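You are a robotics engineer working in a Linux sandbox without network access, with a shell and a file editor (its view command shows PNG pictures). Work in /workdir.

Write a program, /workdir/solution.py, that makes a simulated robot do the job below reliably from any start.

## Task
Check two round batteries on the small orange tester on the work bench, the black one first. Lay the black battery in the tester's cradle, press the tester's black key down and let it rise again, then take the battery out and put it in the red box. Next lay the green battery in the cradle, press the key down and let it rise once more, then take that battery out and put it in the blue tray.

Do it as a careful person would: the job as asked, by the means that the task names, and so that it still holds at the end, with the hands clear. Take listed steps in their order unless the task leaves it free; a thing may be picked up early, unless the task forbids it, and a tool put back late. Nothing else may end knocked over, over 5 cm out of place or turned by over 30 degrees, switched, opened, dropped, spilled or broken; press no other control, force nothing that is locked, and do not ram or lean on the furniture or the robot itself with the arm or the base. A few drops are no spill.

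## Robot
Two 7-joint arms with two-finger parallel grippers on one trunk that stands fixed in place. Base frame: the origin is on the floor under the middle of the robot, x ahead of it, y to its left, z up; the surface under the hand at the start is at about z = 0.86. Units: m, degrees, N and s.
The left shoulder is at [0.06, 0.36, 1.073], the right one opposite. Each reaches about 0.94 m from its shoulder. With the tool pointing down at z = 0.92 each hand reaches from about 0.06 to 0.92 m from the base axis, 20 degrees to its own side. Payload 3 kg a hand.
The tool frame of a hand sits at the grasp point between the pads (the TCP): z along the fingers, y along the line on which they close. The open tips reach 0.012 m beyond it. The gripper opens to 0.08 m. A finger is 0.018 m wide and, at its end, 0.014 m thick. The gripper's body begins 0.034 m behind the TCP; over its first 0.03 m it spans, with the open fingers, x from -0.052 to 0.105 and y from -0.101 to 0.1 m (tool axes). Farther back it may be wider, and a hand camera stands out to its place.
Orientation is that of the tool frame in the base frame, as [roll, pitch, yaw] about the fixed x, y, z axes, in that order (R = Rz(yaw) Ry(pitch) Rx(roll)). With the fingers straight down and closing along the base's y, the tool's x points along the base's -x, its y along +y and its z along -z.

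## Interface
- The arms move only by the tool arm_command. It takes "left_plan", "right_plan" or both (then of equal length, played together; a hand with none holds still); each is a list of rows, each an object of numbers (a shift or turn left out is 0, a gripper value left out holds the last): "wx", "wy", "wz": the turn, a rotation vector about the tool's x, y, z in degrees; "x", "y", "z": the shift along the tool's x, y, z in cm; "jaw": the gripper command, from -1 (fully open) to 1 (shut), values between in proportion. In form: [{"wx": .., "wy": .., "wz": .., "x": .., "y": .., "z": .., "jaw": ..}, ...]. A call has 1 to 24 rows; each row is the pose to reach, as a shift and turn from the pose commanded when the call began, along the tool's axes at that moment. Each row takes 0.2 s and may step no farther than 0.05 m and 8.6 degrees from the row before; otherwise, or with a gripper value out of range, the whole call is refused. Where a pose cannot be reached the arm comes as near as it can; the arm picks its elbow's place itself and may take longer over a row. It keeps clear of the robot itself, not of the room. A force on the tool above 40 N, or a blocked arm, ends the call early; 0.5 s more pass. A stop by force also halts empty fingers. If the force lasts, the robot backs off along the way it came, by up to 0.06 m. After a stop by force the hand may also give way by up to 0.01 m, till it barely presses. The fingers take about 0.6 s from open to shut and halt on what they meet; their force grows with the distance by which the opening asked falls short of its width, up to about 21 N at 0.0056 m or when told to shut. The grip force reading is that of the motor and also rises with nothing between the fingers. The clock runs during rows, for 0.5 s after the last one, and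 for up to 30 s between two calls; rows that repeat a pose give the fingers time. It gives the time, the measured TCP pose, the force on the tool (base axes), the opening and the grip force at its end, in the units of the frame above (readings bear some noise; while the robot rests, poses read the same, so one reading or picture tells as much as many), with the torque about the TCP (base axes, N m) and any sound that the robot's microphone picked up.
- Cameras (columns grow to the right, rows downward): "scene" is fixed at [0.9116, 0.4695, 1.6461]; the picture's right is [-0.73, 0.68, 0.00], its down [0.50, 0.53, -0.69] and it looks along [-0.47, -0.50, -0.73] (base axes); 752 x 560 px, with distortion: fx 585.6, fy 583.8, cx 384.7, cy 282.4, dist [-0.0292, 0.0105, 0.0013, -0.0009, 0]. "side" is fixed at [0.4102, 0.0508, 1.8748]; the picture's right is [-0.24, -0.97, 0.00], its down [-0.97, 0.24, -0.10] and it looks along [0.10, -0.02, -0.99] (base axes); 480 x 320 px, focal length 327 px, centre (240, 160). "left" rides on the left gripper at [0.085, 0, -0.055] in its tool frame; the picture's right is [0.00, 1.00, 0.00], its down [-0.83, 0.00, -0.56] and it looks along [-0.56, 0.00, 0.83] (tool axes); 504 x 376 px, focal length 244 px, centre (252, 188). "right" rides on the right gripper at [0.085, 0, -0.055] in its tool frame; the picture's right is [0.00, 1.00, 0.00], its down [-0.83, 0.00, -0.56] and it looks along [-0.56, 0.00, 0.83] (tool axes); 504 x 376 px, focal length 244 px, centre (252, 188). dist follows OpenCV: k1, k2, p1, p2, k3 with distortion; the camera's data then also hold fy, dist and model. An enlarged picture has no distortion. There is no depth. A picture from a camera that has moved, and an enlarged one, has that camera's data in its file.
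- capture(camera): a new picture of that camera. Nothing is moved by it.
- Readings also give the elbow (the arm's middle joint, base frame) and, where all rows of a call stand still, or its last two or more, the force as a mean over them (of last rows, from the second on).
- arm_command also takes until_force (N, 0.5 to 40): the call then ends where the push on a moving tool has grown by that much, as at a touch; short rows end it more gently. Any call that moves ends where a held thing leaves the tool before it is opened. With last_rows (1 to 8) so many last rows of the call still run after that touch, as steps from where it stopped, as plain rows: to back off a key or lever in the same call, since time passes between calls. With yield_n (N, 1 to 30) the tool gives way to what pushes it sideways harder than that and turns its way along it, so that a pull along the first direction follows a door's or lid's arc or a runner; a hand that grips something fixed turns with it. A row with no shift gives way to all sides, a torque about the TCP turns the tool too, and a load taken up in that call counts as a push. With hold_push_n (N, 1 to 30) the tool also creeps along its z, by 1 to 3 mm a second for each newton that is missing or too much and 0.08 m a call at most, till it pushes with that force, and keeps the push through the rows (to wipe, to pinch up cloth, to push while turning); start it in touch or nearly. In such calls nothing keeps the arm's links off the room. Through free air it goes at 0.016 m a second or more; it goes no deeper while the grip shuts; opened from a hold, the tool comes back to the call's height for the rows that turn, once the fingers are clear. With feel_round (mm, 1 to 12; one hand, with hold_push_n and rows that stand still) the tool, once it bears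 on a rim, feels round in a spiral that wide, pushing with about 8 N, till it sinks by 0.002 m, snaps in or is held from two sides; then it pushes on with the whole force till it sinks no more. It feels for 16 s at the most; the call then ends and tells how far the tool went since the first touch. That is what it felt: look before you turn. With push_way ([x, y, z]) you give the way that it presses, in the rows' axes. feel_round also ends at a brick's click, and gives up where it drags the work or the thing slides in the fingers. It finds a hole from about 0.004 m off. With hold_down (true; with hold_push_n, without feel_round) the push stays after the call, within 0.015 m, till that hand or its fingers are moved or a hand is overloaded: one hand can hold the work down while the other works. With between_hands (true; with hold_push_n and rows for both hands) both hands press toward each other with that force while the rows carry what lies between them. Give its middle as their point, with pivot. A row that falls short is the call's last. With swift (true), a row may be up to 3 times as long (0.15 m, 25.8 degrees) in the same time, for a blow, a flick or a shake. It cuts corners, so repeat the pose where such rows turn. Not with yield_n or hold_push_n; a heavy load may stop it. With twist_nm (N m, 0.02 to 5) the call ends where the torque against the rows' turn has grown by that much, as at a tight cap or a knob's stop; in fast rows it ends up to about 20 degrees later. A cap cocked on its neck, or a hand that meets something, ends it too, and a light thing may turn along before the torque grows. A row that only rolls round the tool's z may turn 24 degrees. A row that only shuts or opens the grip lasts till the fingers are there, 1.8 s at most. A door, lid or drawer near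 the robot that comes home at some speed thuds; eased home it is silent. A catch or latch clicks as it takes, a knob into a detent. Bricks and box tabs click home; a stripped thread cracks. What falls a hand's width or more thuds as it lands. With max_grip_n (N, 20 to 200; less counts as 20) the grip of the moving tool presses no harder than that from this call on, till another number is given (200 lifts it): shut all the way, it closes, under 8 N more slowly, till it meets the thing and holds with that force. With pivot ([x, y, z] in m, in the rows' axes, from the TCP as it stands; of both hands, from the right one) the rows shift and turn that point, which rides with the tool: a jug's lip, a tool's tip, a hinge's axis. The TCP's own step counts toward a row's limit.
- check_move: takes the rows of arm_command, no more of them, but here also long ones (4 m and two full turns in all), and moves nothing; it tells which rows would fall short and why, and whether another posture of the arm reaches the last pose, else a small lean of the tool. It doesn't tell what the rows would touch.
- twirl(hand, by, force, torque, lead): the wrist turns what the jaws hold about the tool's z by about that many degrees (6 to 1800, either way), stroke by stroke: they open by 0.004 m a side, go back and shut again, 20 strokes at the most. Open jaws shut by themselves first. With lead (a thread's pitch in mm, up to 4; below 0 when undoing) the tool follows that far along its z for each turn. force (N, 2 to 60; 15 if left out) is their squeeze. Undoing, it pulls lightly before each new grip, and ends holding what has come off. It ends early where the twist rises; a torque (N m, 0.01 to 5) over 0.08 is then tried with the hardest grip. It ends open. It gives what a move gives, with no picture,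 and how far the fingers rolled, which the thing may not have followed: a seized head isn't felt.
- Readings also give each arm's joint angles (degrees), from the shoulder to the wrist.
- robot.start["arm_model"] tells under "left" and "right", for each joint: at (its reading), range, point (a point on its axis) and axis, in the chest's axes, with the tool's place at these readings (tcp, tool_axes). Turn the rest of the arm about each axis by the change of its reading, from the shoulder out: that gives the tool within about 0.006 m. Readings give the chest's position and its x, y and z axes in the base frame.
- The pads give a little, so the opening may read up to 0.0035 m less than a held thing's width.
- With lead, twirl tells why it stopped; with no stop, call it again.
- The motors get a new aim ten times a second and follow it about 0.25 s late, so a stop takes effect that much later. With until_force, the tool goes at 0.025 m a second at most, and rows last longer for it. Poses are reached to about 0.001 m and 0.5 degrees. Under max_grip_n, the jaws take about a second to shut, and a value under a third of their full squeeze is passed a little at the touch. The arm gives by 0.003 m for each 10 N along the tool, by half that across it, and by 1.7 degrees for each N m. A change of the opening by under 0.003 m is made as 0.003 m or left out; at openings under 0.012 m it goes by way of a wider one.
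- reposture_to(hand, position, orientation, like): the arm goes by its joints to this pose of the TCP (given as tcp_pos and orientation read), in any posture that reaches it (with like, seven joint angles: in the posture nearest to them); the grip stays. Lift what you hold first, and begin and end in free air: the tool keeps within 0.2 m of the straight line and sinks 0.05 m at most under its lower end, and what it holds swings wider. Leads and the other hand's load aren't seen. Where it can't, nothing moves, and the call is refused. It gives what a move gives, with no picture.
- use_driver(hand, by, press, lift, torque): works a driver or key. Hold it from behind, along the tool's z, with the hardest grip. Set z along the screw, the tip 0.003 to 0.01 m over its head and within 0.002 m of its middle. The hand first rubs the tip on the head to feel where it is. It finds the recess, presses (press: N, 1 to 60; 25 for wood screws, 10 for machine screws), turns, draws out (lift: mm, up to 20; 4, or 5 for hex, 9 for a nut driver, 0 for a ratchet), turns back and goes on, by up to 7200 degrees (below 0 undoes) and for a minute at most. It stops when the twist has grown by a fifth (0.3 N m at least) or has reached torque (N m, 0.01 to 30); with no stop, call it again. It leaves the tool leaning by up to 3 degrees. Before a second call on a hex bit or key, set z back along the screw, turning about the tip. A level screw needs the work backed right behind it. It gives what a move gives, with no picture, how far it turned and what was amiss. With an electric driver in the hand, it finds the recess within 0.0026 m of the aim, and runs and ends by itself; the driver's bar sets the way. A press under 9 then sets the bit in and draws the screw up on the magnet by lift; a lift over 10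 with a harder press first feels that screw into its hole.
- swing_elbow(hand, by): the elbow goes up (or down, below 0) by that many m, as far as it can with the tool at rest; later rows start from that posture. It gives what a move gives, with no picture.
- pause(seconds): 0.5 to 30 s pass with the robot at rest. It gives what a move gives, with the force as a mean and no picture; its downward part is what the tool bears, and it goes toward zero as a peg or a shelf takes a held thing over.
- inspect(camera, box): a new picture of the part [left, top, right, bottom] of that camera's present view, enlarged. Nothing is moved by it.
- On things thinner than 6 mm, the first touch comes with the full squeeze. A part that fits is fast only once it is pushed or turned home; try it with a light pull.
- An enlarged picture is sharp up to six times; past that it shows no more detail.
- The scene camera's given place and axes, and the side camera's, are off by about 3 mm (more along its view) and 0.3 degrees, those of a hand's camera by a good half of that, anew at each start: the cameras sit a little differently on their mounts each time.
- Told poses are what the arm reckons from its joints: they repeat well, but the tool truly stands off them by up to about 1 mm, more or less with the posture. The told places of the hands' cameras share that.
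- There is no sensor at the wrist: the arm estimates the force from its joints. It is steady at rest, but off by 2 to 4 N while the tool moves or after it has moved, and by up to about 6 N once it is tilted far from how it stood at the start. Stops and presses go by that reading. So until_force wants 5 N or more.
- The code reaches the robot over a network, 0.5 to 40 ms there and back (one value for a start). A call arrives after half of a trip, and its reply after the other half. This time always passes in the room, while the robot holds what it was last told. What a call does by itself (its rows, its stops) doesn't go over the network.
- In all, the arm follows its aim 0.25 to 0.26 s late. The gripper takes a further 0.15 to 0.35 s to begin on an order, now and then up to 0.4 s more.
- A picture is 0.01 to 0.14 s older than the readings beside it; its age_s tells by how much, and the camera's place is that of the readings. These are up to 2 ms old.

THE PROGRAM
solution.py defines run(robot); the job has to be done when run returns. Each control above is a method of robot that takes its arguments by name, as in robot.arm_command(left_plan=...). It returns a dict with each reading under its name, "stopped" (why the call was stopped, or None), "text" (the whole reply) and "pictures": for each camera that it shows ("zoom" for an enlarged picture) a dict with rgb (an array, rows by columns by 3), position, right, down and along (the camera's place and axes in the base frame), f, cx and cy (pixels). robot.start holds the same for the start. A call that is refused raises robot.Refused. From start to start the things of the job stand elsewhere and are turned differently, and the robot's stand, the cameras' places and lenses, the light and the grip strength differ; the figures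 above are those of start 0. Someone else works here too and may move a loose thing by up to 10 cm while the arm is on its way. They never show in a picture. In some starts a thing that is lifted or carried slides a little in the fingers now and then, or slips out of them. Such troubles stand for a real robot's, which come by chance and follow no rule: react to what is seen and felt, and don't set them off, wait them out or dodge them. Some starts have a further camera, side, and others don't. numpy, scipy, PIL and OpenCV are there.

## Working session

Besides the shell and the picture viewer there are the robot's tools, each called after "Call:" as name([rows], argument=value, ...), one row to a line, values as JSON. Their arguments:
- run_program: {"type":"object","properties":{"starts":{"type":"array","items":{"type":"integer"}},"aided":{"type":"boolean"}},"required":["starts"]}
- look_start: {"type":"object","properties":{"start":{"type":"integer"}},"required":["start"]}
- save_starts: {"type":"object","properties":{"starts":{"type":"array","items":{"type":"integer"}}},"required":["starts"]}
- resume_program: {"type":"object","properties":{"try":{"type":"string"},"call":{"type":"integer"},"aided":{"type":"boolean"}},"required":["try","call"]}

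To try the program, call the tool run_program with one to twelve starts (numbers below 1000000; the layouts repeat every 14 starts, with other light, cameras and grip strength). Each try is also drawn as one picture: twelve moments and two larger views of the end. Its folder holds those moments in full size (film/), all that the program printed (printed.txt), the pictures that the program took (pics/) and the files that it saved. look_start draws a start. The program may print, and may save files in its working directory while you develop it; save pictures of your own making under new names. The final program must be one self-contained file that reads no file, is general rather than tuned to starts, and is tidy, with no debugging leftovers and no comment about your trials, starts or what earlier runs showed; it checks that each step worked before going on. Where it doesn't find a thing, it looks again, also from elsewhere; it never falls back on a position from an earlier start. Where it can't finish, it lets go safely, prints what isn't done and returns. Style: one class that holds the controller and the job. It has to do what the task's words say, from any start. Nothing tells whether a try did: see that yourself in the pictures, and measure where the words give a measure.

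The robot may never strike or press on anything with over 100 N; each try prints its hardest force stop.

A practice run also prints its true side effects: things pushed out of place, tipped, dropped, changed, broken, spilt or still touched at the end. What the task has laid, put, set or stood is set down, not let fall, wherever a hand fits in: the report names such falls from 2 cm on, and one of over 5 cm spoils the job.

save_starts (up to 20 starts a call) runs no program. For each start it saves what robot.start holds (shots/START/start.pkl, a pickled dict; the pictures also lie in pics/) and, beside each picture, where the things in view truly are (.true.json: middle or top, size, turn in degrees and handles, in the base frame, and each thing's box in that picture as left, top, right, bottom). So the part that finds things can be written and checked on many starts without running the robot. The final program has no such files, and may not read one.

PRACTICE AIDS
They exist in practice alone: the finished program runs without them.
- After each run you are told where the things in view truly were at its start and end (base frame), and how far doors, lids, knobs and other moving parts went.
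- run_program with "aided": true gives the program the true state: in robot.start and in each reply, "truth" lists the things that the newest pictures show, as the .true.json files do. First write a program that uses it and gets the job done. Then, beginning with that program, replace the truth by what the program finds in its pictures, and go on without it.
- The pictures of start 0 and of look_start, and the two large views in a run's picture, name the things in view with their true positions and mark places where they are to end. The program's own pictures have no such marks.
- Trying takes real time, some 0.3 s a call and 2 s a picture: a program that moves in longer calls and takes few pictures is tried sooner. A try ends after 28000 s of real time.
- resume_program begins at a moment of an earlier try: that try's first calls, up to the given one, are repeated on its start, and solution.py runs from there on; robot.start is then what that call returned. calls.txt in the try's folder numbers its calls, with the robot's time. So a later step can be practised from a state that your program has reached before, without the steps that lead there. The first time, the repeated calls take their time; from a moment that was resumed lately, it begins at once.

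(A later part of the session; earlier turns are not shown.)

Call:
run_program(starts=[7,8,9,10,11,12,13,14,15,16,17,18], aided=true)

```text
start 7: the program ran to its end; ended at 184 s after 139 calls; force stops 0; side effects: none; picture: runs/011_start7/film.png
truly, at the start (base frame, m): battery middle [0.621, -0.143, 0.867], turned 94.0 degrees; battery tester cradle top [0.765, -0.042, 0.882], turned -98.0 degrees; battery test button middle [0.765, -0.082, 0.888], slid to -0.0 (shut 0.0, open 0.003); spent battery box middle [0.563, -0.245, 0.882], turned -15.0 degrees; rechargeable battery middle [0.373, 0.177, 0.867], turned -112.0 degrees; battery tray top [0.67, 0.1, 0.863], turned -90.0 degrees; print button middle [0.8, -0.268, 0.919], slid to -0.0 (shut 0.0, open 0.003); label word dial middle [0.808, -0.204, 0.927], turned to -0.0 degrees (shut -60.0, open 60.0); soap scrap middle [0.66, -0.39, 0.868], turned 98.0 degrees; rechargeable battery middle [0.67, 0.145, 0.87], turned -174.0 degrees; soap scrap middle [0.66, -0.44, 0.868], turned 90.0 degrees; rechargeable battery middle [0.67, 0.1, 0.87], turned -177.0 degrees; soap scrap dish middle [0.66, -0.44, 0.867], turned -87.0 degrees; tape cassette middle [0.77, -0.385, 0.87], turned -90.0 degrees; uv steriliser start button middle [0.797, 0.225, 0.934], slid to -0.0 (shut 0.0, open 0.003); battery tray middle [0.67, 0.1, 0.868], turned -90.0 degrees
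truly, at the end (base frame, m): battery middle [0.563, -0.245, 0.87], turned 45.0 degrees; battery tester cradle top [0.765, -0.041, 0.882], turned -98.0 degrees; battery test button middle [0.765, -0.082, 0.888], slid to -0.0 (shut 0.0, open 0.003); spent battery box middle [0.563, -0.245, 0.882], turned -15.0 degrees; rechargeable battery middle [0.669, 0.064, 0.87], turned 75.0 degrees; battery tray top [0.67, 0.1, 0.863], turned -90.0 degrees; reading glasses middle [0.65, 0.5, 0.868], turned 98.0 degrees; soap scrap middle [0.66, -0.49, 0.868], turned 82.0 degrees; soap scrap middle [0.66, -0.44, 0.868], turned 90.0 degrees; soap scrap dish middle [0.66, -0.44, 0.867], turned -87.0 degrees
truly, parts that move: battery test button slides from 0 (shut) to 3 (open) mm: -0 at the start, -0 to 3 on the way, -0 at the end; print button slides from 0 (shut) to 3 (open) mm: -0 at the start, -0 to -0 on the way, -0 at the end; label word dial turns from -60 (shut) to 60 (open) degrees: -0 at the start, -0 to -0 on the way, -0 at the end; uv steriliser start button slides from 0 (shut) to 3 (open) mm: -0 at the start, -0 to -0 on the way, -0 at the end; label printer lid turns from 0 (shut) to 105 (open) degrees: -0 at the start, -0 to -0 on the way, -0 at the end; bench inner left top drawer slides from 0 (shut) to 347 (open) mm: 0 at the start, 0 to 0 on the way, 0 at the end; uv steriliser lid turns from 0 (shut) to 105 (open) degrees: -0 at the start, -0 to -0 on the way, -0 at the end; bench inner right top drawer slides from 0 (shut) to 347 (open) mm: 0 at the start, 0 to 0 on the way, 0 at the end

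start 8: the program ran to its end; ended at 192 s after 145 calls; force stops 0; side effects: none; picture: runs/011_start8/film.png
truly, at the start (base frame, m): battery middle [0.46, -0.18, 0.867], turned 118.0 degrees; battery tester cradle top [0.715, 0.008, 0.882], turned -98.0 degrees; battery test button middle [0.715, -0.032, 0.888], slid to -0.0 (shut 0.0, open 0.003); spent battery box middle [0.632, -0.185, 0.882], turned 66.0 degrees; rechargeable battery middle [0.321, 0.046, 0.867], turned 112.0 degrees; battery tray top [0.62, 0.15, 0.863], turned -90.0 degrees; uv steriliser start button middle [0.747, 0.275, 0.934], slid to -0.0 (shut 0.0, open 0.003); baby soother middle [0.66, 0.285, 0.878], turned 110.0 degrees; uv steriliser lid middle [0.82, 0.35, 0.939], turned to -0.0 degrees (shut 0.0, open 105.0); rechargeable battery middle [0.62, 0.195, 0.87], turned -174.0 degrees; rechargeable battery middle [0.62, 0.15, 0.87], turned -177.0 degrees; toothbrush middle [0.58, 0.352, 0.867], turned 94.0 degrees; battery tray middle [0.62, 0.15, 0.868], turned -90.0 degrees; uv steriliser box middle [0.806, 0.35, 0.897], turned -90.0 degrees; soap scrap middle [0.61, -0.34, 0.868], turned 98.0 degrees; link bracelet middle [0.66, 0.415, 0.865], turned 90.0 degrees
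truly, at the end (base frame, m): battery middle [0.632, -0.185, 0.87], turned 6.0 degrees; battery tester cradle top [0.715, 0.008, 0.882], turned -98.0 degrees; battery test button middle [0.715, -0.032, 0.888], slid to -0.0 (shut 0.0, open 0.003); spent battery box middle [0.632, -0.185, 0.882], turned 66.0 degrees; rechargeable battery middle [0.62, 0.107, 0.87], turned 45.0 degrees; battery tray top [0.62, 0.15, 0.863], turned -90.0 degrees; reading glasses middle [0.6, 0.55, 0.868], turned 98.0 degrees; torch switch middle [0.641, -0.711, 0.904], slid to -0.0 (shut 0.0, open 0.012); soap scrap middle [0.61, -0.44, 0.868], turned 82.0 degrees; torch crank middle [0.64, -0.776, 0.917], turned to 0.0 degrees (shut 0.0, open 360.0); ultrasonic cleaner start button middle [0.725, 0.552, 0.98], slid to -0.0 (shut 0.0, open 0.003); toothbrush middle [0.58, 0.352, 0.867], turned 94.0 degrees; soap scrap middle [0.61, -0.39, 0.868], turned 90.0 degrees; wind-up torch middle [0.658, -0.743, 0.883], turned -75.0 degrees; soap scrap dish middle [0.61, -0.39, 0.867], turned -87.0 degrees; bench far right top drawer middle [0.475, -0.62, 0.706], slid to 0.0 (shut 0.0, open 0.347)
truly, parts that move: battery test button slides from 0 (shut) to 3 (open) mm: -0 at the start, -0 to 3 on the way, -0 at the end; uv steriliser start button slides from 0 (shut) to 3 (open) mm: -0 at the start, -0 to -0 on the way, -0 at the end; uv steriliser lid turns from 0 (shut) to 105 (open) degrees: -0 at the start, -0 to -0 on the way, -0 at the end; print button slides from 0 (shut) to 3 (open) mm: -0 at the start, -0 to -0 on the way, -0 at the end; label word dial turns from -60 (shut) to 60 (open) degrees: -0 at the start, -0 to -0 on the way, -0 at the end; press ram slides from 0 (shut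) to 80 (open) mm: -0 at the start, -0 to -0 on the way, -0 at the end; ultrasonic cleaner start button slides from 0 (shut) to 3 (open) mm: -0 at the start, -0 to -0 on the way, -0 at the end; label printer lid turns from 0 (shut) to 105 (open) degrees: -0 at the start, -0 to -0 on the way, -0 at the end

start 9: the program ran to its end; ended at 271 s after 190 calls; force stops 1, the hardest at 40 N; side effects: none; picture: runs/011_start9/film.png
truly, at the start (base frame, m): battery middle [0.43, -0.164, 0.867], turned 47.0 degrees; battery tester cradle top [0.715, 0.008, 0.882], turned -98.0 degrees; battery test button middle [0.715, -0.032, 0.888], slid to -0.0 (shut 0.0, open 0.003); spent battery box middle [0.584, -0.102, 0.882], turned -89.0 degrees; rechargeable battery middle [0.469, 0.25, 0.867], turned 47.0 degrees; battery tray top [0.62, 0.15, 0.863], turned -90.0 degrees; soap scrap middle [0.61, -0.34, 0.868], turned 98.0 degrees; uv steriliser start button middle [0.747, 0.275, 0.934], slid to -0.0 (shut 0.0, open 0.003); rechargeable battery middle [0.62, 0.195, 0.87], turned -174.0 degrees; print button middle [0.75, -0.218, 0.919], slid to -0.0 (shut 0.0, open 0.003); baby soother middle [0.66, 0.285, 0.878], turned 110.0 degrees; rechargeable battery middle [0.62, 0.15, 0.87], turned -177.0 degrees; soap scrap middle [0.61, -0.39, 0.868], turned 90.0 degrees; battery tray middle [0.62, 0.15, 0.868], turned -90.0 degrees; label word dial middle [0.758, -0.154, 0.927], turned to -0.0 degrees (shut -60.0, open 60.0); toothbrush middle [0.58, 0.352, 0.867], turned 94.0 degrees
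truly, at the end (base frame, m): battery middle [0.585, -0.101, 0.87], turned -29.0 degrees; battery tester cradle top [0.715, 0.008, 0.882], turned -98.0 degrees; battery test button middle [0.715, -0.032, 0.888], slid to -0.0 (shut 0.0, open 0.003); spent battery box middle [0.584, -0.102, 0.882], turned -89.0 degrees; rechargeable battery middle [0.62, 0.114, 0.87], turned 60.0 degrees; battery tray top [0.62, 0.15, 0.863], turned -90.0 degrees; reading glasses middle [0.6, 0.55, 0.868], turned 98.0 degrees; nine-volt battery middle [0.6, 0.71, 0.868], turned -100.0 degrees; torch switch middle [0.641, -0.71, 0.904], slid to -0.0 (shut 0.0, open 0.012); soap scrap middle [0.61, -0.44, 0.868], turned 82.0 degrees; torch crank middle [0.641, -0.776, 0.917], turned to 0.0 degrees (shut 0.0, open 360.0); ultrasonic cleaner start button middle [0.725, 0.552, 0.98], slid to -0.0 (shut 0.0, open 0.003); toothbrush middle [0.58, 0.352, 0.867], turned 94.0 degrees; soap scrap middle [0.61, -0.39, 0.868], turned 90.0 degrees; wind-up torch middle [0.658, -0.742, 0.883], turned -75.0 degrees; soap scrap dish middle [0.61, -0.39, 0.867], turned -87.0 degrees
truly, parts that move: battery test button slides from 0 (shut) to 3 (open) mm: -0 at the start, -0 to 3 on the way, -0 at the end; uv steriliser start button slides from 0 (shut) to 3 (open) mm: -0 at the start, -0 to -0 on the way, -0 at the end; print button slides from 0 (shut) to 3 (open) mm: -0 at the start, -0 to -0 on the way, -0 at the end; label word dial turns from -60 (shut) to 60 (open) degrees: -0 at the start, -0 to -0 on the way, -0 at the end; ultrasonic cleaner start button slides from 0 (shut) to 3 (open) mm: -0 at the start, -0 to -0 on the way, -0 at the end; bench far right top drawer slides from 0 (shut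) to 347 (open) mm: 0 at the start, 0 to 0 on the way, 0 at the end; uv steriliser lid turns from 0 (shut) to 105 (open) degrees: -0 at the start, -0 to -0 on the way, -0 at the end; bench inner right top drawer slides from 0 (shut) to 347 (open) mm: 0 at the start, 0 to 0 on the way, 0 at the end

start 10: the program ran to its end; ended at 206 s after 146 calls; force stops 0; side effects: none; picture: runs/011_start10/film.png
truly, at the start (base frame, m): battery middle [0.452, -0.133, 0.867], turned -64.0 degrees; battery tester cradle top [0.765, 0.008, 0.882], turned -98.0 degrees; battery test button middle [0.765, -0.032, 0.888], slid to -0.0 (shut 0.0, open 0.003); spent battery box middle [0.638, -0.214, 0.882], turned -34.0 degrees; rechargeable battery middle [0.535, 0.046, 0.867], turned 65.0 degrees; battery tray top [0.67, 0.15, 0.863], turned -90.0 degrees; soap scrap middle [0.66, -0.34, 0.868], turned 98.0 degrees; soap scrap middle [0.66, -0.39, 0.868], turned 90.0 degrees; soap scrap dish middle [0.66, -0.39, 0.867], turned -87.0 degrees; rechargeable battery middle [0.67, 0.15, 0.87], turned -177.0 degrees; rechargeable battery middle [0.67, 0.195, 0.87], turned -174.0 degrees; battery tray middle [0.67, 0.15, 0.868], turned -90.0 degrees; soap scrap middle [0.66, -0.44, 0.868], turned 82.0 degrees; print button middle [0.8, -0.218, 0.919], slid to -0.0 (shut 0.0, open 0.003); tape cassette middle [0.77, -0.335, 0.87], turned -90.0 degrees; baby soother middle [0.71, 0.285, 0.878], turned 110.0 degrees
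truly, at the end (base frame, m): battery middle [0.637, -0.214, 0.87], turned 56.0 degrees; battery tester cradle top [0.765, 0.008, 0.882], turned -98.0 degrees; battery test button middle [0.765, -0.032, 0.888], slid to -0.0 (shut 0.0, open 0.003); spent battery box middle [0.638, -0.214, 0.882], turned -34.0 degrees; rechargeable battery middle [0.67, 0.114, 0.87], turned -120.0 degrees; battery tray top [0.67, 0.15, 0.863], turned -90.0 degrees; torch switch middle [0.691, -0.711, 0.904], slid to -0.0 (shut 0.0, open 0.012); soap scrap middle [0.66, -0.44, 0.868], turned 82.0 degrees; torch crank middle [0.69, -0.776, 0.917], turned to 0.0 degrees (shut 0.0, open 360.0)
truly, parts that move: battery test button slides from 0 (shut) to 3 (open) mm: -0 at the start, -0 to 3 on the way, -0 at the end; print button slides from 0 (shut) to 3 (open) mm: -0 at the start, -0 to -0 on the way, -0 at the end; label word dial turns from -60 (shut) to 60 (open) degrees: -0 at the start, -0 to -0 on the way, -0 at the end; torch switch slides from 0 (shut) to 12 (open) mm: -0 at the start, -0 to -0 on the way, -0 at the end; torch crank turns from 0 (shut) to 360 (open) degrees: 0 at the start, 0 to 0 on the way, 0 at the end; uv steriliser start button slides from 0 (shut) to 3 (open) mm: -0 at the start, -0 to -0 on the way, -0 at the end; uv steriliser lid turns from 0 (shut) to 105 (open) degrees: -0 at the start, -0 to -0 on the way, -0 at the end; bench inner right top drawer slides from 0 (shut) to 347 (open) mm: 0 at the start, 0 to 0 on the way, 0 at the end

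start 11: the program ran to its end; ended at 221 s after 158 calls; force stops 0; side effects: none; picture: runs/011_start11/film.png
truly, at the start (base frame, m): battery middle [0.681, -0.197, 0.867], turned -134.0 degrees; battery tester cradle top [0.765, 0.008, 0.882], turned -98.0 degrees; battery test button middle [0.765, -0.032, 0.888], slid to -0.0 (shut 0.0, open 0.003); spent battery box middle [0.475, -0.286, 0.882], turned -25.0 degrees; rechargeable battery middle [0.432, 0.131, 0.867], turned 49.0 degrees; battery tray top [0.67, 0.15, 0.863], turned -90.0 degrees; rechargeable battery middle [0.67, 0.15, 0.87], turned -177.0 degrees; rechargeable battery middle [0.67, 0.195, 0.87], turned -174.0 degrees; battery tray middle [0.67, 0.15, 0.868], turned -90.0 degrees; baby soother middle [0.71, 0.285, 0.878], turned 110.0 degrees; uv steriliser start button middle [0.797, 0.275, 0.934], slid to -0.0 (shut 0.0, open 0.003); toothbrush middle [0.63, 0.352, 0.867], turned 94.0 degrees; soap scrap middle [0.66, -0.34, 0.868], turned 98.0 degrees; soap scrap middle [0.66, -0.39, 0.868], turned 90.0 degrees; soap scrap dish middle [0.66, -0.39, 0.867], turned -87.0 degrees; battery tester middle [0.75, -0.01, 0.875], turned -98.0 degrees
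truly, at the end (base frame, m): battery middle [0.476, -0.286, 0.87], turned -100.0 degrees; battery tester cradle top [0.765, 0.008, 0.882], turned -98.0 degrees; battery test button middle [0.765, -0.032, 0.888], slid to -0.0 (shut 0.0, open 0.003); spent battery box middle [0.475, -0.286, 0.882], turned -25.0 degrees; rechargeable battery middle [0.671, 0.114, 0.87], turned -120.0 degrees; battery tray top [0.67, 0.15, 0.863], turned -90.0 degrees; reading glasses middle [0.65, 0.55, 0.868], turned 98.0 degrees; nine-volt battery middle [0.65, 0.71, 0.868], turned -100.0 degrees; torch switch middle [0.691, -0.71, 0.904], slid to -0.0 (shut 0.0, open 0.012); soap scrap middle [0.66, -0.44, 0.868], turned 82.0 degrees; torch crank middle [0.691, -0.776, 0.917], turned to 0.0 degrees (shut 0.0, open 360.0)
truly, parts that move: battery test button slides from 0 (shut) to 3 (open) mm: -0 at the start, -0 to 3 on the way, -0 at the end; uv steriliser start button slides from 0 (shut) to 3 (open) mm: -0 at the start, -0 to -0 on the way, -0 at the end; print button slides from 0 (shut) to 3 (open) mm: -0 at the start, -0 to -0 on the way, -0 at the end; label word dial turns from -60 (shut) to 60 (open) degrees: -0 at the start, -0 to -0 on the way, -0 at the end; torch switch slides from 0 (shut) to 12 (open) mm: -0 at the start, -0 to -0 on the way, -0 at the end; torch crank turns from 0 (shut) to 360 (open) degrees: 0 at the start, 0 to 0 on the way, 0 at the end; uv steriliser lid turns from 0 (shut) to 105 (open) degrees: -0 at the start, -0 to -0 on the way, -0 at the end; bench inner right top drawer slides from 0 (shut) to 347 (open) mm: 0 at the start, 0 to 0 on the way, 0 at the end

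start 12: the program ran to its end; ended at 213 s after 163 calls; force stops 0; side effects: none; picture: runs/011_start12/film.png
truly, at the start (base frame, m): battery middle [0.718, -0.257, 0.867], turned -80.0 degrees; battery tester cradle top [0.765, -0.042, 0.882], turned -98.0 degrees; battery test button middle [0.765, -0.082, 0.888], slid to -0.0 (shut 0.0, open 0.003); spent battery box middle [0.591, -0.276, 0.882], turned 8.0 degrees; rechargeable battery middle [0.479, -0.146, 0.867], turned 164.0 degrees; battery tray top [0.67, 0.1, 0.863], turned -90.0 degrees; soap scrap middle [0.66, -0.39, 0.868], turned 98.0 degrees; soap scrap middle [0.66, -0.44, 0.868], turned 90.0 degrees; soap scrap dish middle [0.66, -0.44, 0.867], turned -87.0 degrees; soap scrap middle [0.66, -0.49, 0.868], turned 82.0 degrees; tape cassette middle [0.77, -0.385, 0.87], turned -90.0 degrees; print button middle [0.8, -0.268, 0.919], slid to -0.0 (shut 0.0, open 0.003); label word dial middle [0.808, -0.204, 0.927], turned to -0.0 degrees (shut -60.0, open 60.0); rechargeable battery middle [0.67, 0.1, 0.87], turned -177.0 degrees; battery tray middle [0.67, 0.1, 0.868], turned -90.0 degrees; rechargeable battery middle [0.67, 0.145, 0.87], turned -174.0 degrees
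truly, at the end (base frame, m): battery middle [0.591, -0.276, 0.87], turned 68.0 degrees; battery tester cradle top [0.765, -0.041, 0.882], turned -98.0 degrees; battery test button middle [0.765, -0.081, 0.888], slid to -0.0 (shut 0.0, open 0.003); spent battery box middle [0.591, -0.276, 0.882], turned 8.0 degrees; rechargeable battery middle [0.671, 0.064, 0.87], turned 75.0 degrees; battery tray top [0.67, 0.1, 0.863], turned -90.0 degrees; soap scrap middle [0.66, -0.49, 0.868], turned 82.0 degrees; soap scrap middle [0.66, -0.44, 0.868], turned 90.0 degrees; soap scrap dish middle [0.66, -0.44, 0.867], turned -87.0 degrees
truly, parts that move: battery test button slides from 0 (shut) to 3 (open) mm: -0 at the start, -0 to 3 on the way, -0 at the end; print button slides from 0 (shut) to 3 (open) mm: -0 at the start, -0 to -0 on the way, -0 at the end; label word dial turns from -60 (shut) to 60 (open) degrees: -0 at the start, -0 to -0 on the way, -0 at the end; press ram slides from 0 (shut) to 80 (open) mm: -0 at the start, -0 to -0 on the way, -0 at the end; uv steriliser start button slides from 0 (shut) to 3 (open) mm: -0 at the start, -0 to -0 on the way, -0 at the end; bench inner left top drawer slides from 0 (shut) to 347 (open) mm: 0 at the start, 0 to 0 on the way, 0 at the end; uv steriliser lid turns from 0 (shut) to 105 (open) degrees: -0 at the start, -0 to -0 on the way, -0 at the end; bench inner right top drawer slides from 0 (shut) to 347 (open) mm: 0 at the start, 0 to 0 on the way, 0 at the end

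start 13: the program ran to its end; ended at 200 s after 149 calls; force stops 0; side effects: none; picture: runs/011_start13/film.png
truly, at the start (base frame, m): battery middle [0.445, -0.041, 0.867], turned -144.0 degrees; battery tester cradle top [0.765, -0.042, 0.882], turned -98.0 degrees; battery test button middle [0.765, -0.082, 0.888], slid to -0.0 (shut 0.0, open 0.003); spent battery box middle [0.492, -0.119, 0.882], turned 179.0 degrees; rechargeable battery middle [0.39, 0.075, 0.867], turned -32.0 degrees; battery tray top [0.67, 0.1, 0.863], turned -90.0 degrees; soap scrap middle [0.66, -0.39, 0.868], turned 98.0 degrees; rechargeable battery middle [0.67, 0.145, 0.87], turned -174.0 degrees; toothbrush middle [0.63, 0.302, 0.867], turned 94.0 degrees; print button middle [0.8, -0.268, 0.919], slid to -0.0 (shut 0.0, open 0.003); rechargeable battery middle [0.67, 0.1, 0.87], turned -177.0 degrees; soap scrap middle [0.66, -0.44, 0.868], turned 90.0 degrees; battery tray middle [0.67, 0.1, 0.868], turned -90.0 degrees; soap scrap dish middle [0.66, -0.44, 0.867], turned -87.0 degrees; label word dial middle [0.808, -0.204, 0.927], turned to -0.0 degrees (shut -60.0, open 60.0); baby soother middle [0.71, 0.235, 0.878], turned 110.0 degrees
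truly, at the end (base frame, m): battery middle [0.492, -0.119, 0.87], turned 74.0 degrees; battery tester cradle top [0.765, -0.04, 0.882], turned -98.0 degrees; battery test button middle [0.766, -0.08, 0.888], slid to -0.0 (shut 0.0, open 0.003); spent battery box middle [0.492, -0.119, 0.882], turned 179.0 degrees; rechargeable battery middle [0.669, 0.064, 0.87], turned 60.0 degrees; battery tray top [0.67, 0.1, 0.863], turned -90.0 degrees; nine-volt battery middle [0.65, 0.66, 0.868], turned -100.0 degrees; reading glasses middle [0.65, 0.5, 0.868], turned 98.0 degrees; soap scrap middle [0.66, -0.49, 0.868], turned 82.0 degrees; soap scrap middle [0.66, -0.44, 0.868], turned 90.0 degrees; soap scrap dish middle [0.66, -0.44, 0.867], turned -87.0 degrees
truly, parts that move: battery test button slides from 0 (shut) to 3 (open) mm: -0 at the start, -0 to 3 on the way, -0 at the end; print button slides from 0 (shut) to 3 (open) mm: -0 at the start, -0 to -0 on the way, -0 at the end; label word dial turns from -60 (shut) to 60 (open) degrees: -0 at the start, -0 to -0 on the way, -0 at the end; uv steriliser start button slides from 0 (shut) to 3 (open) mm: -0 at the start, -0 to -0 on the way, -0 at the end; bench inner left top drawer slides from 0 (shut) to 347 (open) mm: 0 at the start, 0 to 0 on the way, 0 at the end; ultrasonic cleaner start button slides from 0 (shut) to 3 (open) mm: -0 at the start, -0 to -0 on the way, -0 at the end; uv steriliser lid turns from 0 (shut) to 105 (open) degrees: -0 at the start, -0 to -0 on the way, -0 at the end; bench inner right top drawer slides from 0 (shut) to 347 (open) mm: 0 at the start, 0 to 0 on the way, 0 at the end

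start 14: the program ran to its end; ended at 185 s after 146 calls; force stops 0; side effects: none; picture: runs/011_start14/film.png
truly, at the start (base frame, m): battery middle [0.586, 0.117, 0.867], turned -86.0 degrees; battery tester cradle top [0.765, 0.058, 0.882], turned -98.0 degrees; battery test button middle [0.765, 0.018, 0.888], slid to -0.0 (shut 0.0, open 0.003); spent battery box middle [0.448, -0.089, 0.882], turned -101.0 degrees; rechargeable battery middle [0.433, 0.259, 0.867], turned 4.0 degrees; battery tray top [0.67, 0.2, 0.863], turned -90.0 degrees; toothbrush middle [0.63, 0.402, 0.867], turned 94.0 degrees; baby soother middle [0.71, 0.335, 0.878], turned 110.0 degrees; rechargeable battery middle [0.67, 0.245, 0.87], turned -174.0 degrees; uv steriliser start button middle [0.797, 0.325, 0.934], slid to -0.0 (shut 0.0, open 0.003); link bracelet middle [0.71, 0.465, 0.865], turned 90.0 degrees; rechargeable battery middle [0.67, 0.2, 0.87], turned -177.0 degrees; battery tray middle [0.67, 0.2, 0.868], turned -90.0 degrees; ultrasonic cleaner start button middle [0.775, 0.602, 0.98], slid to -0.0 (shut 0.0, open 0.003); furred tap aerator middle [0.725, 0.53, 0.866], turned 90.0 degrees; label word dial middle [0.808, -0.104, 0.927], turned to -0.0 degrees (shut -60.0, open 60.0)
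truly, at the end (base frame, m): battery middle [0.449, -0.089, 0.87], turned -41.0 degrees; battery tester cradle top [0.765, 0.058, 0.882], turned -98.0 degrees; battery test button middle [0.765, 0.018, 0.888], slid to -0.0 (shut 0.0, open 0.003); spent battery box middle [0.448, -0.089, 0.882], turned -101.0 degrees; rechargeable battery middle [0.67, 0.164, 0.87], turned -120.0 degrees; battery tray top [0.67, 0.2, 0.863], turned -90.0 degrees; reading glasses middle [0.65, 0.6, 0.868], turned 98.0 degrees; torch switch middle [0.691, -0.661, 0.904], slid to -0.0 (shut 0.0, open 0.012); torch crank middle [0.69, -0.726, 0.917], turned to 0.0 degrees (shut 0.0, open 360.0); nine-volt battery middle [0.65, 0.76, 0.868], turned -100.0 degrees; toothbrush middle [0.63, 0.402, 0.867], turned 94.0 degrees
truly, parts that move: battery test button slides from 0 (shut) to 3 (open) mm: -0 at the start, -0 to 3 on the way, -0 at the end; uv steriliser start button slides from 0 (shut) to 3 (open) mm: -0 at the start, -0 to -0 on the way, -0 at the end; ultrasonic cleaner start button slides from 0 (shut) to 3 (open) mm: -0 at the start, -0 to -0 on the way, -0 at the end; label word dial turns from -60 (shut) to 60 (open) degrees: -0 at the start, -0 to -0 on the way, -0 at the end; print button slides from 0 (shut) to 3 (open) mm: -0 at the start, -0 to -0 on the way, -0 at the end; uv steriliser lid turns from 0 (shut) to 105 (open) degrees: -0 at the start, -0 to -0 on the way, -0 at the end; label printer lid turns from 0 (shut) to 105 (open) degrees: -0 at the start, -0 to -0 on the way, -0 at the end; bench inner right top drawer slides from 0 (shut) to 347 (open) mm: 0 at the start, 0 to 0 on the way, 0 at the end

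start 15: the program ran to its end; ended at 233 s after 173 calls; force stops 0; side effects: none; picture: runs/011_start15/film.png
truly, at the start (base frame, m): battery middle [0.847, -0.015, 0.867], turned -134.0 degrees; battery tester cradle top [0.765, 0.008, 0.882], turned -98.0 degrees; battery test button middle [0.765, -0.032, 0.888], slid to -0.0 (shut 0.0, open 0.003); spent battery box middle [0.518, -0.227, 0.882], turned 147.0 degrees; rechargeable battery middle [0.456, 0.025, 0.867], turned -162.0 degrees; battery tray top [0.67, 0.15, 0.863], turned -90.0 degrees; rechargeable battery middle [0.67, 0.195, 0.87], turned -174.0 degrees; rechargeable battery middle [0.67, 0.15, 0.87], turned -177.0 degrees; battery tray middle [0.67, 0.15, 0.868], turned -90.0 degrees; soap scrap middle [0.66, -0.34, 0.868], turned 98.0 degrees; soap scrap middle [0.66, -0.39, 0.868], turned 90.0 degrees; toothbrush middle [0.63, 0.352, 0.867], turned 94.0 degrees; soap scrap dish middle [0.66, -0.39, 0.867], turned -87.0 degrees; baby soother middle [0.71, 0.285, 0.878], turned 110.0 degrees; print button middle [0.8, -0.218, 0.919], slid to -0.0 (shut 0.0, open 0.003); soap scrap middle [0.66, -0.44, 0.868], turned 82.0 degrees
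truly, at the end (base frame, m): battery middle [0.518, -0.227, 0.87], turned -93.0 degrees; battery tester cradle top [0.765, 0.008, 0.882], turned -98.0 degrees; battery test button middle [0.765, -0.032, 0.888], slid to -0.0 (shut 0.0, open 0.003); spent battery box middle [0.518, -0.227, 0.882], turned 147.0 degrees; rechargeable battery middle [0.671, 0.114, 0.87], turned -120.0 degrees; battery tray top [0.67, 0.15, 0.863], turned -90.0 degrees; reading glasses middle [0.65, 0.55, 0.868], turned 98.0 degrees; nine-volt battery middle [0.65, 0.71, 0.868], turned -100.0 degrees; torch switch middle [0.691, -0.71, 0.904], slid to -0.0 (shut 0.0, open 0.012); soap scrap middle [0.66, -0.44, 0.868], turned 82.0 degrees; torch crank middle [0.691, -0.776, 0.917], turned to 0.0 degrees (shut 0.0, open 360.0)
truly, parts that move: battery test button slides from 0 (shut) to 3 (open) mm: -0 at the start, -0 to 3 on the way, -0 at the end; print button slides from 0 (shut) to 3 (open) mm: -0 at the start, -0 to -0 on the way, -0 at the end; label word dial turns from -60 (shut) to 60 (open) degrees: -0 at the start, -0 to -0 on the way, -0 at the end; torch crank turns from 0 (shut) to 360 (open) degrees: 0 at the start, 0 to 0 on the way, 0 at the end; uv steriliser start button slides from 0 (shut) to 3 (open) mm: -0 at the start, -0 to -0 on the way, -0 at the end; uv steriliser lid turns from 0 (shut) to 105 (open) degrees: -0 at the start, -0 to -0 on the way, -0 at the end; bench inner right top drawer slides from 0 (shut) to 347 (open) mm: 0 at the start, 0 to 0 on the way, 0 at the end; label printer lid turns from 0 (shut) to 105 (open) degrees: -0 at the start, -0 to -0 on the way, -0 at the end

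start 16: the program ran to its end; ended at 188 s after 140 calls; force stops 0; side effects: none; picture: runs/011_start16/film.png
truly, at the start (base frame, m): battery middle [0.557, 0.113, 0.867], turned 116.0 degrees; battery tester cradle top [0.765, -0.042, 0.882], turned -98.0 degrees; battery test button middle [0.765, -0.082, 0.888], slid to -0.0 (shut 0.0, open 0.003); spent battery box middle [0.589, -0.138, 0.882], turned -34.0 degrees; rechargeable battery middle [0.457, 0.088, 0.867], turned 127.0 degrees; battery tray top [0.67, 0.1, 0.863], turned -90.0 degrees; uv steriliser start button middle [0.797, 0.225, 0.934], slid to -0.0 (shut 0.0, open 0.003); rechargeable battery middle [0.67, 0.145, 0.87], turned -174.0 degrees; baby soother middle [0.71, 0.235, 0.878], turned 110.0 degrees; rechargeable battery middle [0.67, 0.1, 0.87], turned -177.0 degrees; toothbrush middle [0.63, 0.302, 0.867], turned 94.0 degrees; battery tray middle [0.67, 0.1, 0.868], turned -90.0 degrees; uv steriliser lid middle [0.869, 0.3, 0.939], turned to -0.0 degrees (shut 0.0, open 105.0); link bracelet middle [0.71, 0.365, 0.865], turned 90.0 degrees; uv steriliser box middle [0.856, 0.3, 0.897], turned -90.0 degrees; ultrasonic cleaner start button middle [0.775, 0.502, 0.98], slid to -0.0 (shut 0.0, open 0.003)
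truly, at the end (base frame, m): battery middle [0.59, -0.138, 0.87], turned 56.0 degrees; battery tester cradle top [0.765, -0.041, 0.882], turned -98.0 degrees; battery test button middle [0.765, -0.082, 0.888], slid to -0.0 (shut 0.0, open 0.003); spent battery box middle [0.589, -0.138, 0.882], turned -34.0 degrees; rechargeable battery middle [0.67, 0.065, 0.87], turned 75.0 degrees; battery tray top [0.67, 0.1, 0.863], turned -90.0 degrees; nine-volt battery middle [0.65, 0.66, 0.868], turned -100.0 degrees; reading glasses middle [0.65, 0.5, 0.868], turned 98.0 degrees; soap scrap middle [0.66, -0.49, 0.868], turned 82.0 degrees; soap scrap middle [0.66, -0.44, 0.868], turned 90.0 degrees; soap scrap dish middle [0.66, -0.44, 0.867], turned -87.0 degrees; smoke detector test button middle [0.658, 0.809, 0.896], slid to -0.0 (shut 0.0, open 0.003)
truly, parts that move: battery test button slides from 0 (shut) to 3 (open) mm: -0 at the start, -0 to 3 on the way, -0 at the end; uv steriliser start button slides from 0 (shut) to 3 (open) mm: -0 at the start, -0 to -0 on the way, -0 at the end; uv steriliser lid turns from 0 (shut) to 105 (open) degrees: -0 at the start, -0 to -0 on the way, -0 at the end; ultrasonic cleaner start button slides from 0 (shut) to 3 (open) mm: -0 at the start, -0 to -0 on the way, -0 at the end; label word dial turns from -60 (shut) to 60 (open) degrees: -0 at the start, -0 to -0 on the way, -0 at the end; print button slides from 0 (shut) to 3 (open) mm: -0 at the start, -0 to -0 on the way, -0 at the end; smoke detector test button slides from 0 (shut) to 3 (open) mm: -0 at the start, -0 to -0 on the way, -0 at the end; bench inner left top drawer slides from 0 (shut) to 347 (open) mm: 0 at the start, 0 to 0 on the way, 0 at the end

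start 17: the program ran to its end; ended at 205 s after 152 calls; force stops 0; side effects: none; picture: runs/011_start17/film.png
truly, at the start (base frame, m): battery middle [0.561, -0.088, 0.867], turned 79.0 degrees; battery tester cradle top [0.765, 0.008, 0.882], turned -98.0 degrees; battery test button middle [0.765, -0.032, 0.888], slid to -0.0 (shut 0.0, open 0.003); spent battery box middle [0.468, -0.219, 0.882], turned 81.0 degrees; rechargeable battery middle [0.544, 0.097, 0.867], turned 37.0 degrees; battery tray top [0.67, 0.15, 0.863], turned -90.0 degrees; rechargeable battery middle [0.67, 0.15, 0.87], turned -177.0 degrees; soap scrap middle [0.66, -0.34, 0.868], turned 98.0 degrees; rechargeable battery middle [0.67, 0.195, 0.87], turned -174.0 degrees; battery tray middle [0.67, 0.15, 0.868], turned -90.0 degrees; soap scrap middle [0.66, -0.39, 0.868], turned 90.0 degrees; soap scrap dish middle [0.66, -0.39, 0.867], turned -87.0 degrees; soap scrap middle [0.66, -0.44, 0.868], turned 82.0 degrees; print button middle [0.8, -0.218, 0.919], slid to -0.0 (shut 0.0, open 0.003); baby soother middle [0.71, 0.285, 0.878], turned 110.0 degrees; tape cassette middle [0.77, -0.335, 0.87], turned -90.0 degrees
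truly, at the end (base frame, m): battery middle [0.468, -0.22, 0.87], turned -39.0 degrees; battery tester cradle top [0.765, 0.008, 0.882], turned -98.0 degrees; battery test button middle [0.765, -0.032, 0.888], slid to -0.0 (shut 0.0, open 0.003); spent battery box middle [0.468, -0.219, 0.882], turned 81.0 degrees; rechargeable battery middle [0.67, 0.113, 0.87], turned -120.0 degrees; battery tray top [0.67, 0.15, 0.863], turned -90.0 degrees; reading glasses middle [0.65, 0.55, 0.868], turned 98.0 degrees; nine-volt battery middle [0.65, 0.71, 0.868], turned -100.0 degrees; torch switch middle [0.691, -0.711, 0.904], slid to -0.0 (shut 0.0, open 0.012); soap scrap middle [0.66, -0.44, 0.868], turned 82.0 degrees; torch crank middle [0.69, -0.776, 0.917], turned to 0.0 degrees (shut 0.0, open 360.0)
truly, parts that move: battery test button slides from 0 (shut) to 3 (open) mm: -0 at the start, -0 to 3 on the way, -0 at the end; print button slides from 0 (shut) to 3 (open) mm: -0 at the start, -0 to -0 on the way, -0 at the end; label word dial turns from -60 (shut) to 60 (open) degrees: -0 at the start, -0 to -0 on the way, -0 at the end; press ram slides from 0 (shut) to 80 (open) mm: -0 at the start, -0 to -0 on the way, -0 at the end; torch switch slides from 0 (shut) to 12 (open) mm: -0 at the start, -0 to -0 on the way, -0 at the end; uv steriliser start button slides from 0 (shut) to 3 (open) mm: -0 at the start, -0 to -0 on the way, -0 at the end; uv steriliser lid turns from 0 (shut) to 105 (open) degrees: -0 at the start, -0 to -0 on the way, -0 at the end; bench inner right top drawer slides from 0 (shut) to 347 (open) mm: 0 at the start, 0 to 0 on the way, 0 at the end

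start 18: the program ran to its end; ended at 156 s after 102 calls; force stops 0; side effects: aa green is still touched; picture: runs/011_start18/film.png
truly, at the start (base frame, m): battery middle [0.489, -0.077, 0.867], turned 153.0 degrees; battery tester cradle top [0.765, 0.008, 0.882], turned -98.0 degrees; battery test button middle [0.765, -0.032, 0.888], slid to -0.0 (shut 0.0, open 0.003); spent battery box middle [0.53, -0.304, 0.882], turned 127.0 degrees; rechargeable battery middle [0.403, 0.069, 0.867], turned 120.0 degrees; battery tray top [0.67, 0.15, 0.863], turned -90.0 degrees; uv steriliser start button middle [0.797, 0.275, 0.934], slid to -0.0 (shut 0.0, open 0.003); toothbrush middle [0.63, 0.352, 0.867], turned 94.0 degrees; baby soother middle [0.71, 0.285, 0.878], turned 110.0 degrees; rechargeable battery middle [0.67, 0.195, 0.87], turned -174.0 degrees; rechargeable battery middle [0.67, 0.15, 0.87], turned -177.0 degrees; link bracelet middle [0.71, 0.415, 0.865], turned 90.0 degrees; uv steriliser lid middle [0.87, 0.35, 0.939], turned to -0.0 degrees (shut 0.0, open 105.0); battery tray middle [0.67, 0.15, 0.868], turned -90.0 degrees; ultrasonic cleaner start button middle [0.775, 0.552, 0.98], slid to -0.0 (shut 0.0, open 0.003); uv steriliser box middle [0.856, 0.35, 0.897], turned -90.0 degrees
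truly, at the end (base frame, m): battery middle [0.53, -0.304, 0.87], turned 37.0 degrees; battery tester cradle top [0.765, 0.008, 0.882], turned -98.0 degrees; battery test button middle [0.765, -0.032, 0.888], slid to -0.0 (shut 0.0, open 0.003); spent battery box middle [0.53, -0.304, 0.882], turned 127.0 degrees; rechargeable battery middle [0.725, 0.018, 0.935], turned -34.0 degrees; battery tray top [0.67, 0.15, 0.863], turned -90.0 degrees; battery tester middle [0.75, -0.01, 0.875], turned -98.0 degrees; rechargeable battery middle [0.67, 0.15, 0.87], turned -177.0 degrees; battery tray middle [0.67, 0.15, 0.868], turned -90.0 degrees; battery charger middle [0.85, 0.135, 0.876], turned -90.0 degrees; label word dial middle [0.808, -0.154, 0.927], turned to -0.0 degrees (shut -60.0, open 60.0); rechargeable battery middle [0.67, 0.195, 0.87], turned -174.0 degrees; label printer middle [0.86, -0.167, 0.889], turned -90.0 degrees; print button middle [0.8, -0.218, 0.919], slid to -0.0 (shut 0.0, open 0.003); label printer lid middle [0.898, -0.18, 0.923], turned to -0.0 degrees (shut 0.0, open 105.0); uv steriliser start button middle [0.797, 0.275, 0.934], slid to -0.0 (shut 0.0, open 0.003)
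truly, parts that move: battery test button slides from 0 (shut) to 3 (open) mm: -0 at the start, -0 to 3 on the way, -0 at the end; uv steriliser start button slides from 0 (shut) to 3 (open) mm: -0 at the start, -0 to -0 on the way, -0 at the end; uv steriliser lid turns from 0 (shut) to 105 (open) degrees: -0 at the start, -0 to -0 on the way, -0 at the end; ultrasonic cleaner start button slides from 0 (shut) to 3 (open) mm: -0 at the start, -0 to -0 on the way, -0 at the end; print button slides from 0 (shut) to 3 (open) mm: -0 at the start, -0 to -0 on the way, -0 at the end; label word dial turns from -60 (shut) to 60 (open) degrees: -0 at the start, -0 to -0 on the way, -0 at the end; torch switch slides from 0 (shut) to 12 (open) mm: -0 at the start, -0 to -0 on the way, -0 at the end; bench inner right top drawer slides from 0 (shut) to 347 (open) mm: 0 at the start, 0 to 0 on the way, 0 at the end
FAILED ~~~~~~~^^^^^^^^
  File "solution.py", line 140, in follow
    raise RuntimeError(f"the {hand} arm stopped: {self.reply['stopped'] or 'out of reach'}")
RuntimeError: the left arm stopped: out of reach
```

```bash
cd /workdir && grep -H -E "MOVED|setback" runs/011_start*/dbg.txt | cut -c1-260; echo; sed -E 's/F \[[^]]*\]//' runs/011_start9/dbg.txt | cut -c1-220 | head -60; echo; tail -40 runs/011_start18/dbg.txt | cut -c1-220; tail -8 runs/011_start18/calls.txt | cut -c1-400
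```

```text
runs/011_start18/dbg.txt:setback: the left arm stopped: out of reach
runs/011_start9/dbg.txt:setback: the left arm stopped: stopped in row 2 (left hand): the force on the tool passed its limit at 40 N (the readings are from after the stop); the commanded pose is now the measured one
runs/011_start9/dbg.txt:   MOVED black [0.714 0.008 0.949] [0.713 0.008 0.889] -8.0 -7.0 t 106.8 survey1 {'left': array([0.33, 0.6 , 1.12]), 'right': array([ 0.33, -0.6 ,  1.12])}

survey done 35.2 {'black': [0.43, -0.164, 0.867, 47.0, 0.0], 'green': [0.469, 0.25, 0.867, 47.0, 0.0], 'box': [0.584, -0.102, 0.86, -89.0, 0.0], 'tray': [0.62, 0.15, 0.86, -90.0, 0.0], 'tester': [0.7, -0.01, 0.86, -8.0, 
plan black tester -> tester right [0.43, -0.164, 0.872, 47.0, 0.0, 0.0] 0.022 0.1
   battery black [0.43, -0.164, 0.867] 47.0 0 t 41.7
plan black tester -> tester right [0.43, -0.164, 0.872, 47.0, 0.0, 0.0] 0.022 0.1
   gripped black right pose [0.4303, -0.1641, 0.8741, 46.9, 0.0, 0.0] in hand mm [0.1 0.3 7.1] plan [0.  0.  7.3] yaw 0 tilt 0 gap 0.0125  t 51.8
   lifted black right pose [0.4299, -0.1642, 0.9042, 46.8, 0.0, 0.0] in hand mm [-0.2  0.1  7.2] plan [0.  0.  7.3] yaw 0 tilt 0 gap 0.0125  t 52.9
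   held black right pose [0.715, 0.0079, 0.9345, -8.2, 0.2, 0.0] in hand mm [0.  0.1 8.5] plan [0.  0.  7.3] yaw 0 tilt 0 gap 0.0125  t 56.3
   low black right pose [0.7151, 0.0075, 0.9089, -8.2, 0.2, 0.0] in hand mm [0.2 0.5 8.9] plan [0.  0.1 8.5] yaw 0 tilt 0 gap 0.0125  t 61.5
   down black right pose [0.7148, 0.0076, 0.9003, -8.2, 0.2, 0.0] in hand mm [0.9 0.3 8.3] plan [0.  0.1 8.5] yaw 0 tilt 0 gap 0.0125  t 63.7
   battery black [0.714, 0.008, 0.889] -8.0 0 t 69.4
   heard click 76.7
   key 0.008 0.003 [-2.2, -3.0, 11.3] click
   risen None
plan black box -> box left [0.714, 0.008, 0.9, -8.0, 0.0, 0.0] 0.022 0.3
   battery black [0.714, 0.008, 0.889] -8.0 0 t 90.6
plan black box -> box left [0.714, 0.008, 0.9, -8.0, 0.0, 0.0] 0.022 0.3
   gripped black left pose [0.7143, 0.0082, 0.8996, -7.9, 0.0, -0.0] in hand mm [-0.7 -0.1 10.6] plan [ 0.  0. 11.] yaw 0 tilt 0 gap 0.0122  t 99.2
setback: the left arm stopped: stopped in row 2 (left hand): the force on the tool passed its limit at 40 N (the readings are from after the stop); the commanded pose is now the measured one
   MOVED black [0.714 0.008 0.949] [0.713 0.008 0.889] -8.0 -7.0 t 106.8 survey1 {'left': array([0.33, 0.6 , 1.12]), 'right': array([ 0.33, -0.6 ,  1.12])}
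survey done 135.8 {'black': [0.713, 0.008, 0.889, -7.0, 0.0], 'green': [0.469, 0.25, 0.867, 47.0, 0.0], 'box': [0.584, -0.102, 0.86, -89.0, 0.0], 'tray': [0.62, 0.15, 0.86, -90.0, 0.0], 'tester': [0.7, -0.01, 0.86, -8.0,
plan black box -> box left [0.713, 0.008, 0.9, -8.0, 0.0, 0.0] 0.022 0.3
   battery black [0.713, 0.008, 0.889] -7.0 0 t 143.8
plan black box -> box left [0.713, 0.008, 0.9, -8.0, 0.0, 0.0] 0.022 0.3
   gripped black left pose [0.7125, 0.0077, 0.8997, -7.9, 0.0, -0.0] in hand mm [-0.6 -0.6 10.7] plan [ 0.  0. 11.] yaw 0 tilt 0 gap 0.0122  t 155.9
   lifted black left pose [0.7122, 0.0082, 0.928, -7.9002, -0.1, 0.1] in hand mm [-0.8 -0.1 11. ] plan [ 0.  0. 11.] yaw 0 tilt 0 gap 0.0122  t 157.1
   held black left pose [0.584, -0.102, 0.9352, -28.8, -0.0, 0.1] in hand mm [-0.5 -0.9 11.2] plan [ 0.  0. 11.] yaw 0 tilt 0 gap 0.0122  t 159.5
   low black left pose [0.5844, -0.1012, 0.89, -28.7998, 0.1, 0.1] in hand mm [-0.9 -0.4 11. ] plan [-0.5 -0.9 11.2] yaw 0 tilt 0 gap 0.0122  t 165.0
   down black left pose [0.5843, -0.1011, 0.8816, -28.8, -0.0, 0.1] in hand mm [-0.6  0.4 10.6] plan [-0.5 -0.9 11.2] yaw 0 tilt 0 gap 0.0122  t 167.1
   battery black [0.585, -0.101, 0.87] -29.0 0 t 173.1
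plan green tester -> tester right [0.469, 0.25, 0.872, 47.0, 0.0, 0.0] 0.022 0.2
   battery green [0.469, 0.25, 0.867] 47.0 0 t 187.1
plan green tester -> tester right [0.469, 0.25, 0.872, 47.0, 0.0, 0.0] 0.022 0.2
   gripped green right pose [0.4697, 0.2499, 0.8731, 47.0997, 0.1, -0.2] in hand mm [0.4 0.6 6.1] plan [0.  0.  7.3] yaw 0 tilt 0 gap 0.0125  t 199.2
   lifted green right pose [0.4696, 0.2497, 0.9031, 47.1, -0.0, -0.2] in hand mm [0.2 0.7 6.1] plan [0.  0.  7.3] yaw 0 tilt 0 gap 0.0125  t 200.3
   held green right pose [0.7136, 0.0085, 0.9343, -7.8007, 0.2, -0.2] in hand mm [0.7 0.4 7.3] plan [0.  0.  7.3] yaw 0 tilt 0 gap 0.0125  t 203.7
   low green right pose [0.7156, 0.0075, 0.9086, -7.8007, 0.2, -0.2] in hand mm [0.7 0.4 7.6] plan [0.7 0.4 7.3] yaw 0 tilt 0 gap 0.0125  t 207.8
   down green right pose [0.7157, 0.0078, 0.9007, -7.8007, 0.2, -0.2] in hand mm [0.7 0.1 7.7] plan [0.7 0.4 7.3] yaw 0 tilt 0 gap 0.0125  t 209.9
   battery green [0.714, 0.009, 0.889] -8.0 0 t 215.7
   heard click 225.8
   key 0.008 0.003 [-2.3, -2.9, 11.1] click
   risen None
plan green tray -> tray right [0.712, 0.009, 0.901, -8.0, -4.0, 0.0] 0.022 0.7
   battery green [0.714, 0.009, 0.889] -8.0 0 t 233.9
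plan green tray -> tray right [0.712, 0.009, 0.901, -8.0, -4.0, 0.0] 0.022 0.7
   gripped green right pose [0.7122, 0.0096, 0.901, -7.7, -3.6, 0.0] in hand mm [-3.5  0.8 11.8] plan [-3.  -0.  11.4] yaw 0 tilt 1 gap 0.0122  t 248.2
   lifted green right pose [0.712, 0.0095, 0.9279, -7.6935, -3.7, -0.0998] in hand mm [-2.7  0.8 11.8] plan [-3.  -0.  11.4] yaw 0 tilt 1 gap 0.0122  t 249.4
   held green right pose [0.6181, 0.1135, 0.9321, 60.0412, -7.9001, -0.2972] in hand mm [-4.3  0.5 11.6] plan [-3.  -0.  11.4] yaw 0 tilt 5 gap 0.0122  t 252.9
   low green right pose [0.6194, 0.1122, 0.8919, 60.0838, -12.1003, -0.3911] in hand mm [-4.   1.3 12.3] plan [-4.3  0.5 11.6] yaw 0 tilt 9 gap 0.0122  t 258.3
   down green right pose [0.6196, 0.1124, 0.8859, 60.0825, -11.9003, -0.3914] in hand mm [-4.2  0.5 12.3] plan [-4.3  0.5 11.6] yaw 0 tilt 8 gap 0.0122  t 260.4
   battery green [0.62, 0.114, 0.87] 60.0 0 t 266.0

    self.hover(hand, pose + (0.035 if target == 'tester' else 0.05) * UP)
    ~~~~~~~~~~^^^^^^^^^^^^^^^^^^^^^^^^^^^^^^^^^^^^^^^^^^^^^^^^^^^^^^^^^^^
  File "solution.py", line 352, in hover
    self.travel(hand, self.within_reach(hand, pose), gap=gap, settle=3)
    ~~~~~~~~~~~^^^^^^^^^^^^^^^^^^^^^^^^^^^^^^^^^^^^^^^^^^^^^^^^^^^^^^^^
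  File "solution.py", line 156, in travel
    self.follow(hand, [path[0]] * int(path[0, 2] > start[2]) + [*path[4::4], goal], gap=gap, settle=settle)
    ~~~~~~~~~~~^^^^^^^^^^^^^^^^^^^^^^^^^^^^^^^^^^^^^^^^^^^^^^^^^^^^^^^^^^^^^^^^^^^^^^^^^^^^^^^^^^^^^^^^^^^^
  File "solution.py", line 535, in follow
    try: super().follow(*a,**k)
         ~~~~~~~~~~~~~~^^^^^^^^
  File "solution.py", line 140, in follow
    raise RuntimeError(f"the {hand} arm stopped: {self.reply['stopped'] or 'out of reach'}")
RuntimeError: the left arm stopped: out of reach

During handling of the above exception, another exception occurred:

Traceback (most recent call last):
  File "solution.py", line 598, in run
    try: d.run()
         ~~~~~^^
  File "solution.py", line 471, in run
    self.bring(colour, 'tester')
    ~~~~~~~~~~^^^^^^^^^^^^^^^^^^
  File "solution.py", line 432, in bring
    self.recover()
    ~~~~~~~~~~~~^^
  File "solution.py", line 420, in recover
    self.rise(hand, 0.06)
    ~~~~~~~~~^^^^^^^^^^^^
  File "solution.py", line 193, in rise
    self.follow(hand, [self.pose[hand] + UP * 0.012, self.within_reach(hand, self.pose[hand] + UP * by)], step=step)
    ~~~~~~~~~~~^^^^^^^^^^^^^^^^^^^^^^^^^^^^^^^^^^^^^^^^^^^^^^^^^^^^^^^^^^^^^^^^^^^^^^^^^^^^^^^^^^^^^^^^^^^^^^^^^^^^^
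  File "solution.py", line 535, in follow
    try: super().follow(*a,**k)
         ~~~~~~~~~~~~~~^^^^^^^^
  File "solution.py", line 140, in follow
    raise RuntimeError(f"the {hand} arm stopped: {self.reply['stopped'] or 'out of reach'}")
RuntimeError: the left arm stopped: out of reach

95 143.4 s arm_command
96 144.3 s arm_command
97 145.8 s arm_command
98 145.8 s inspect
99 147.0 s arm_command
100 152.4 s arm_command
101 154.7 s arm_command
102 155.7 s arm_command
```

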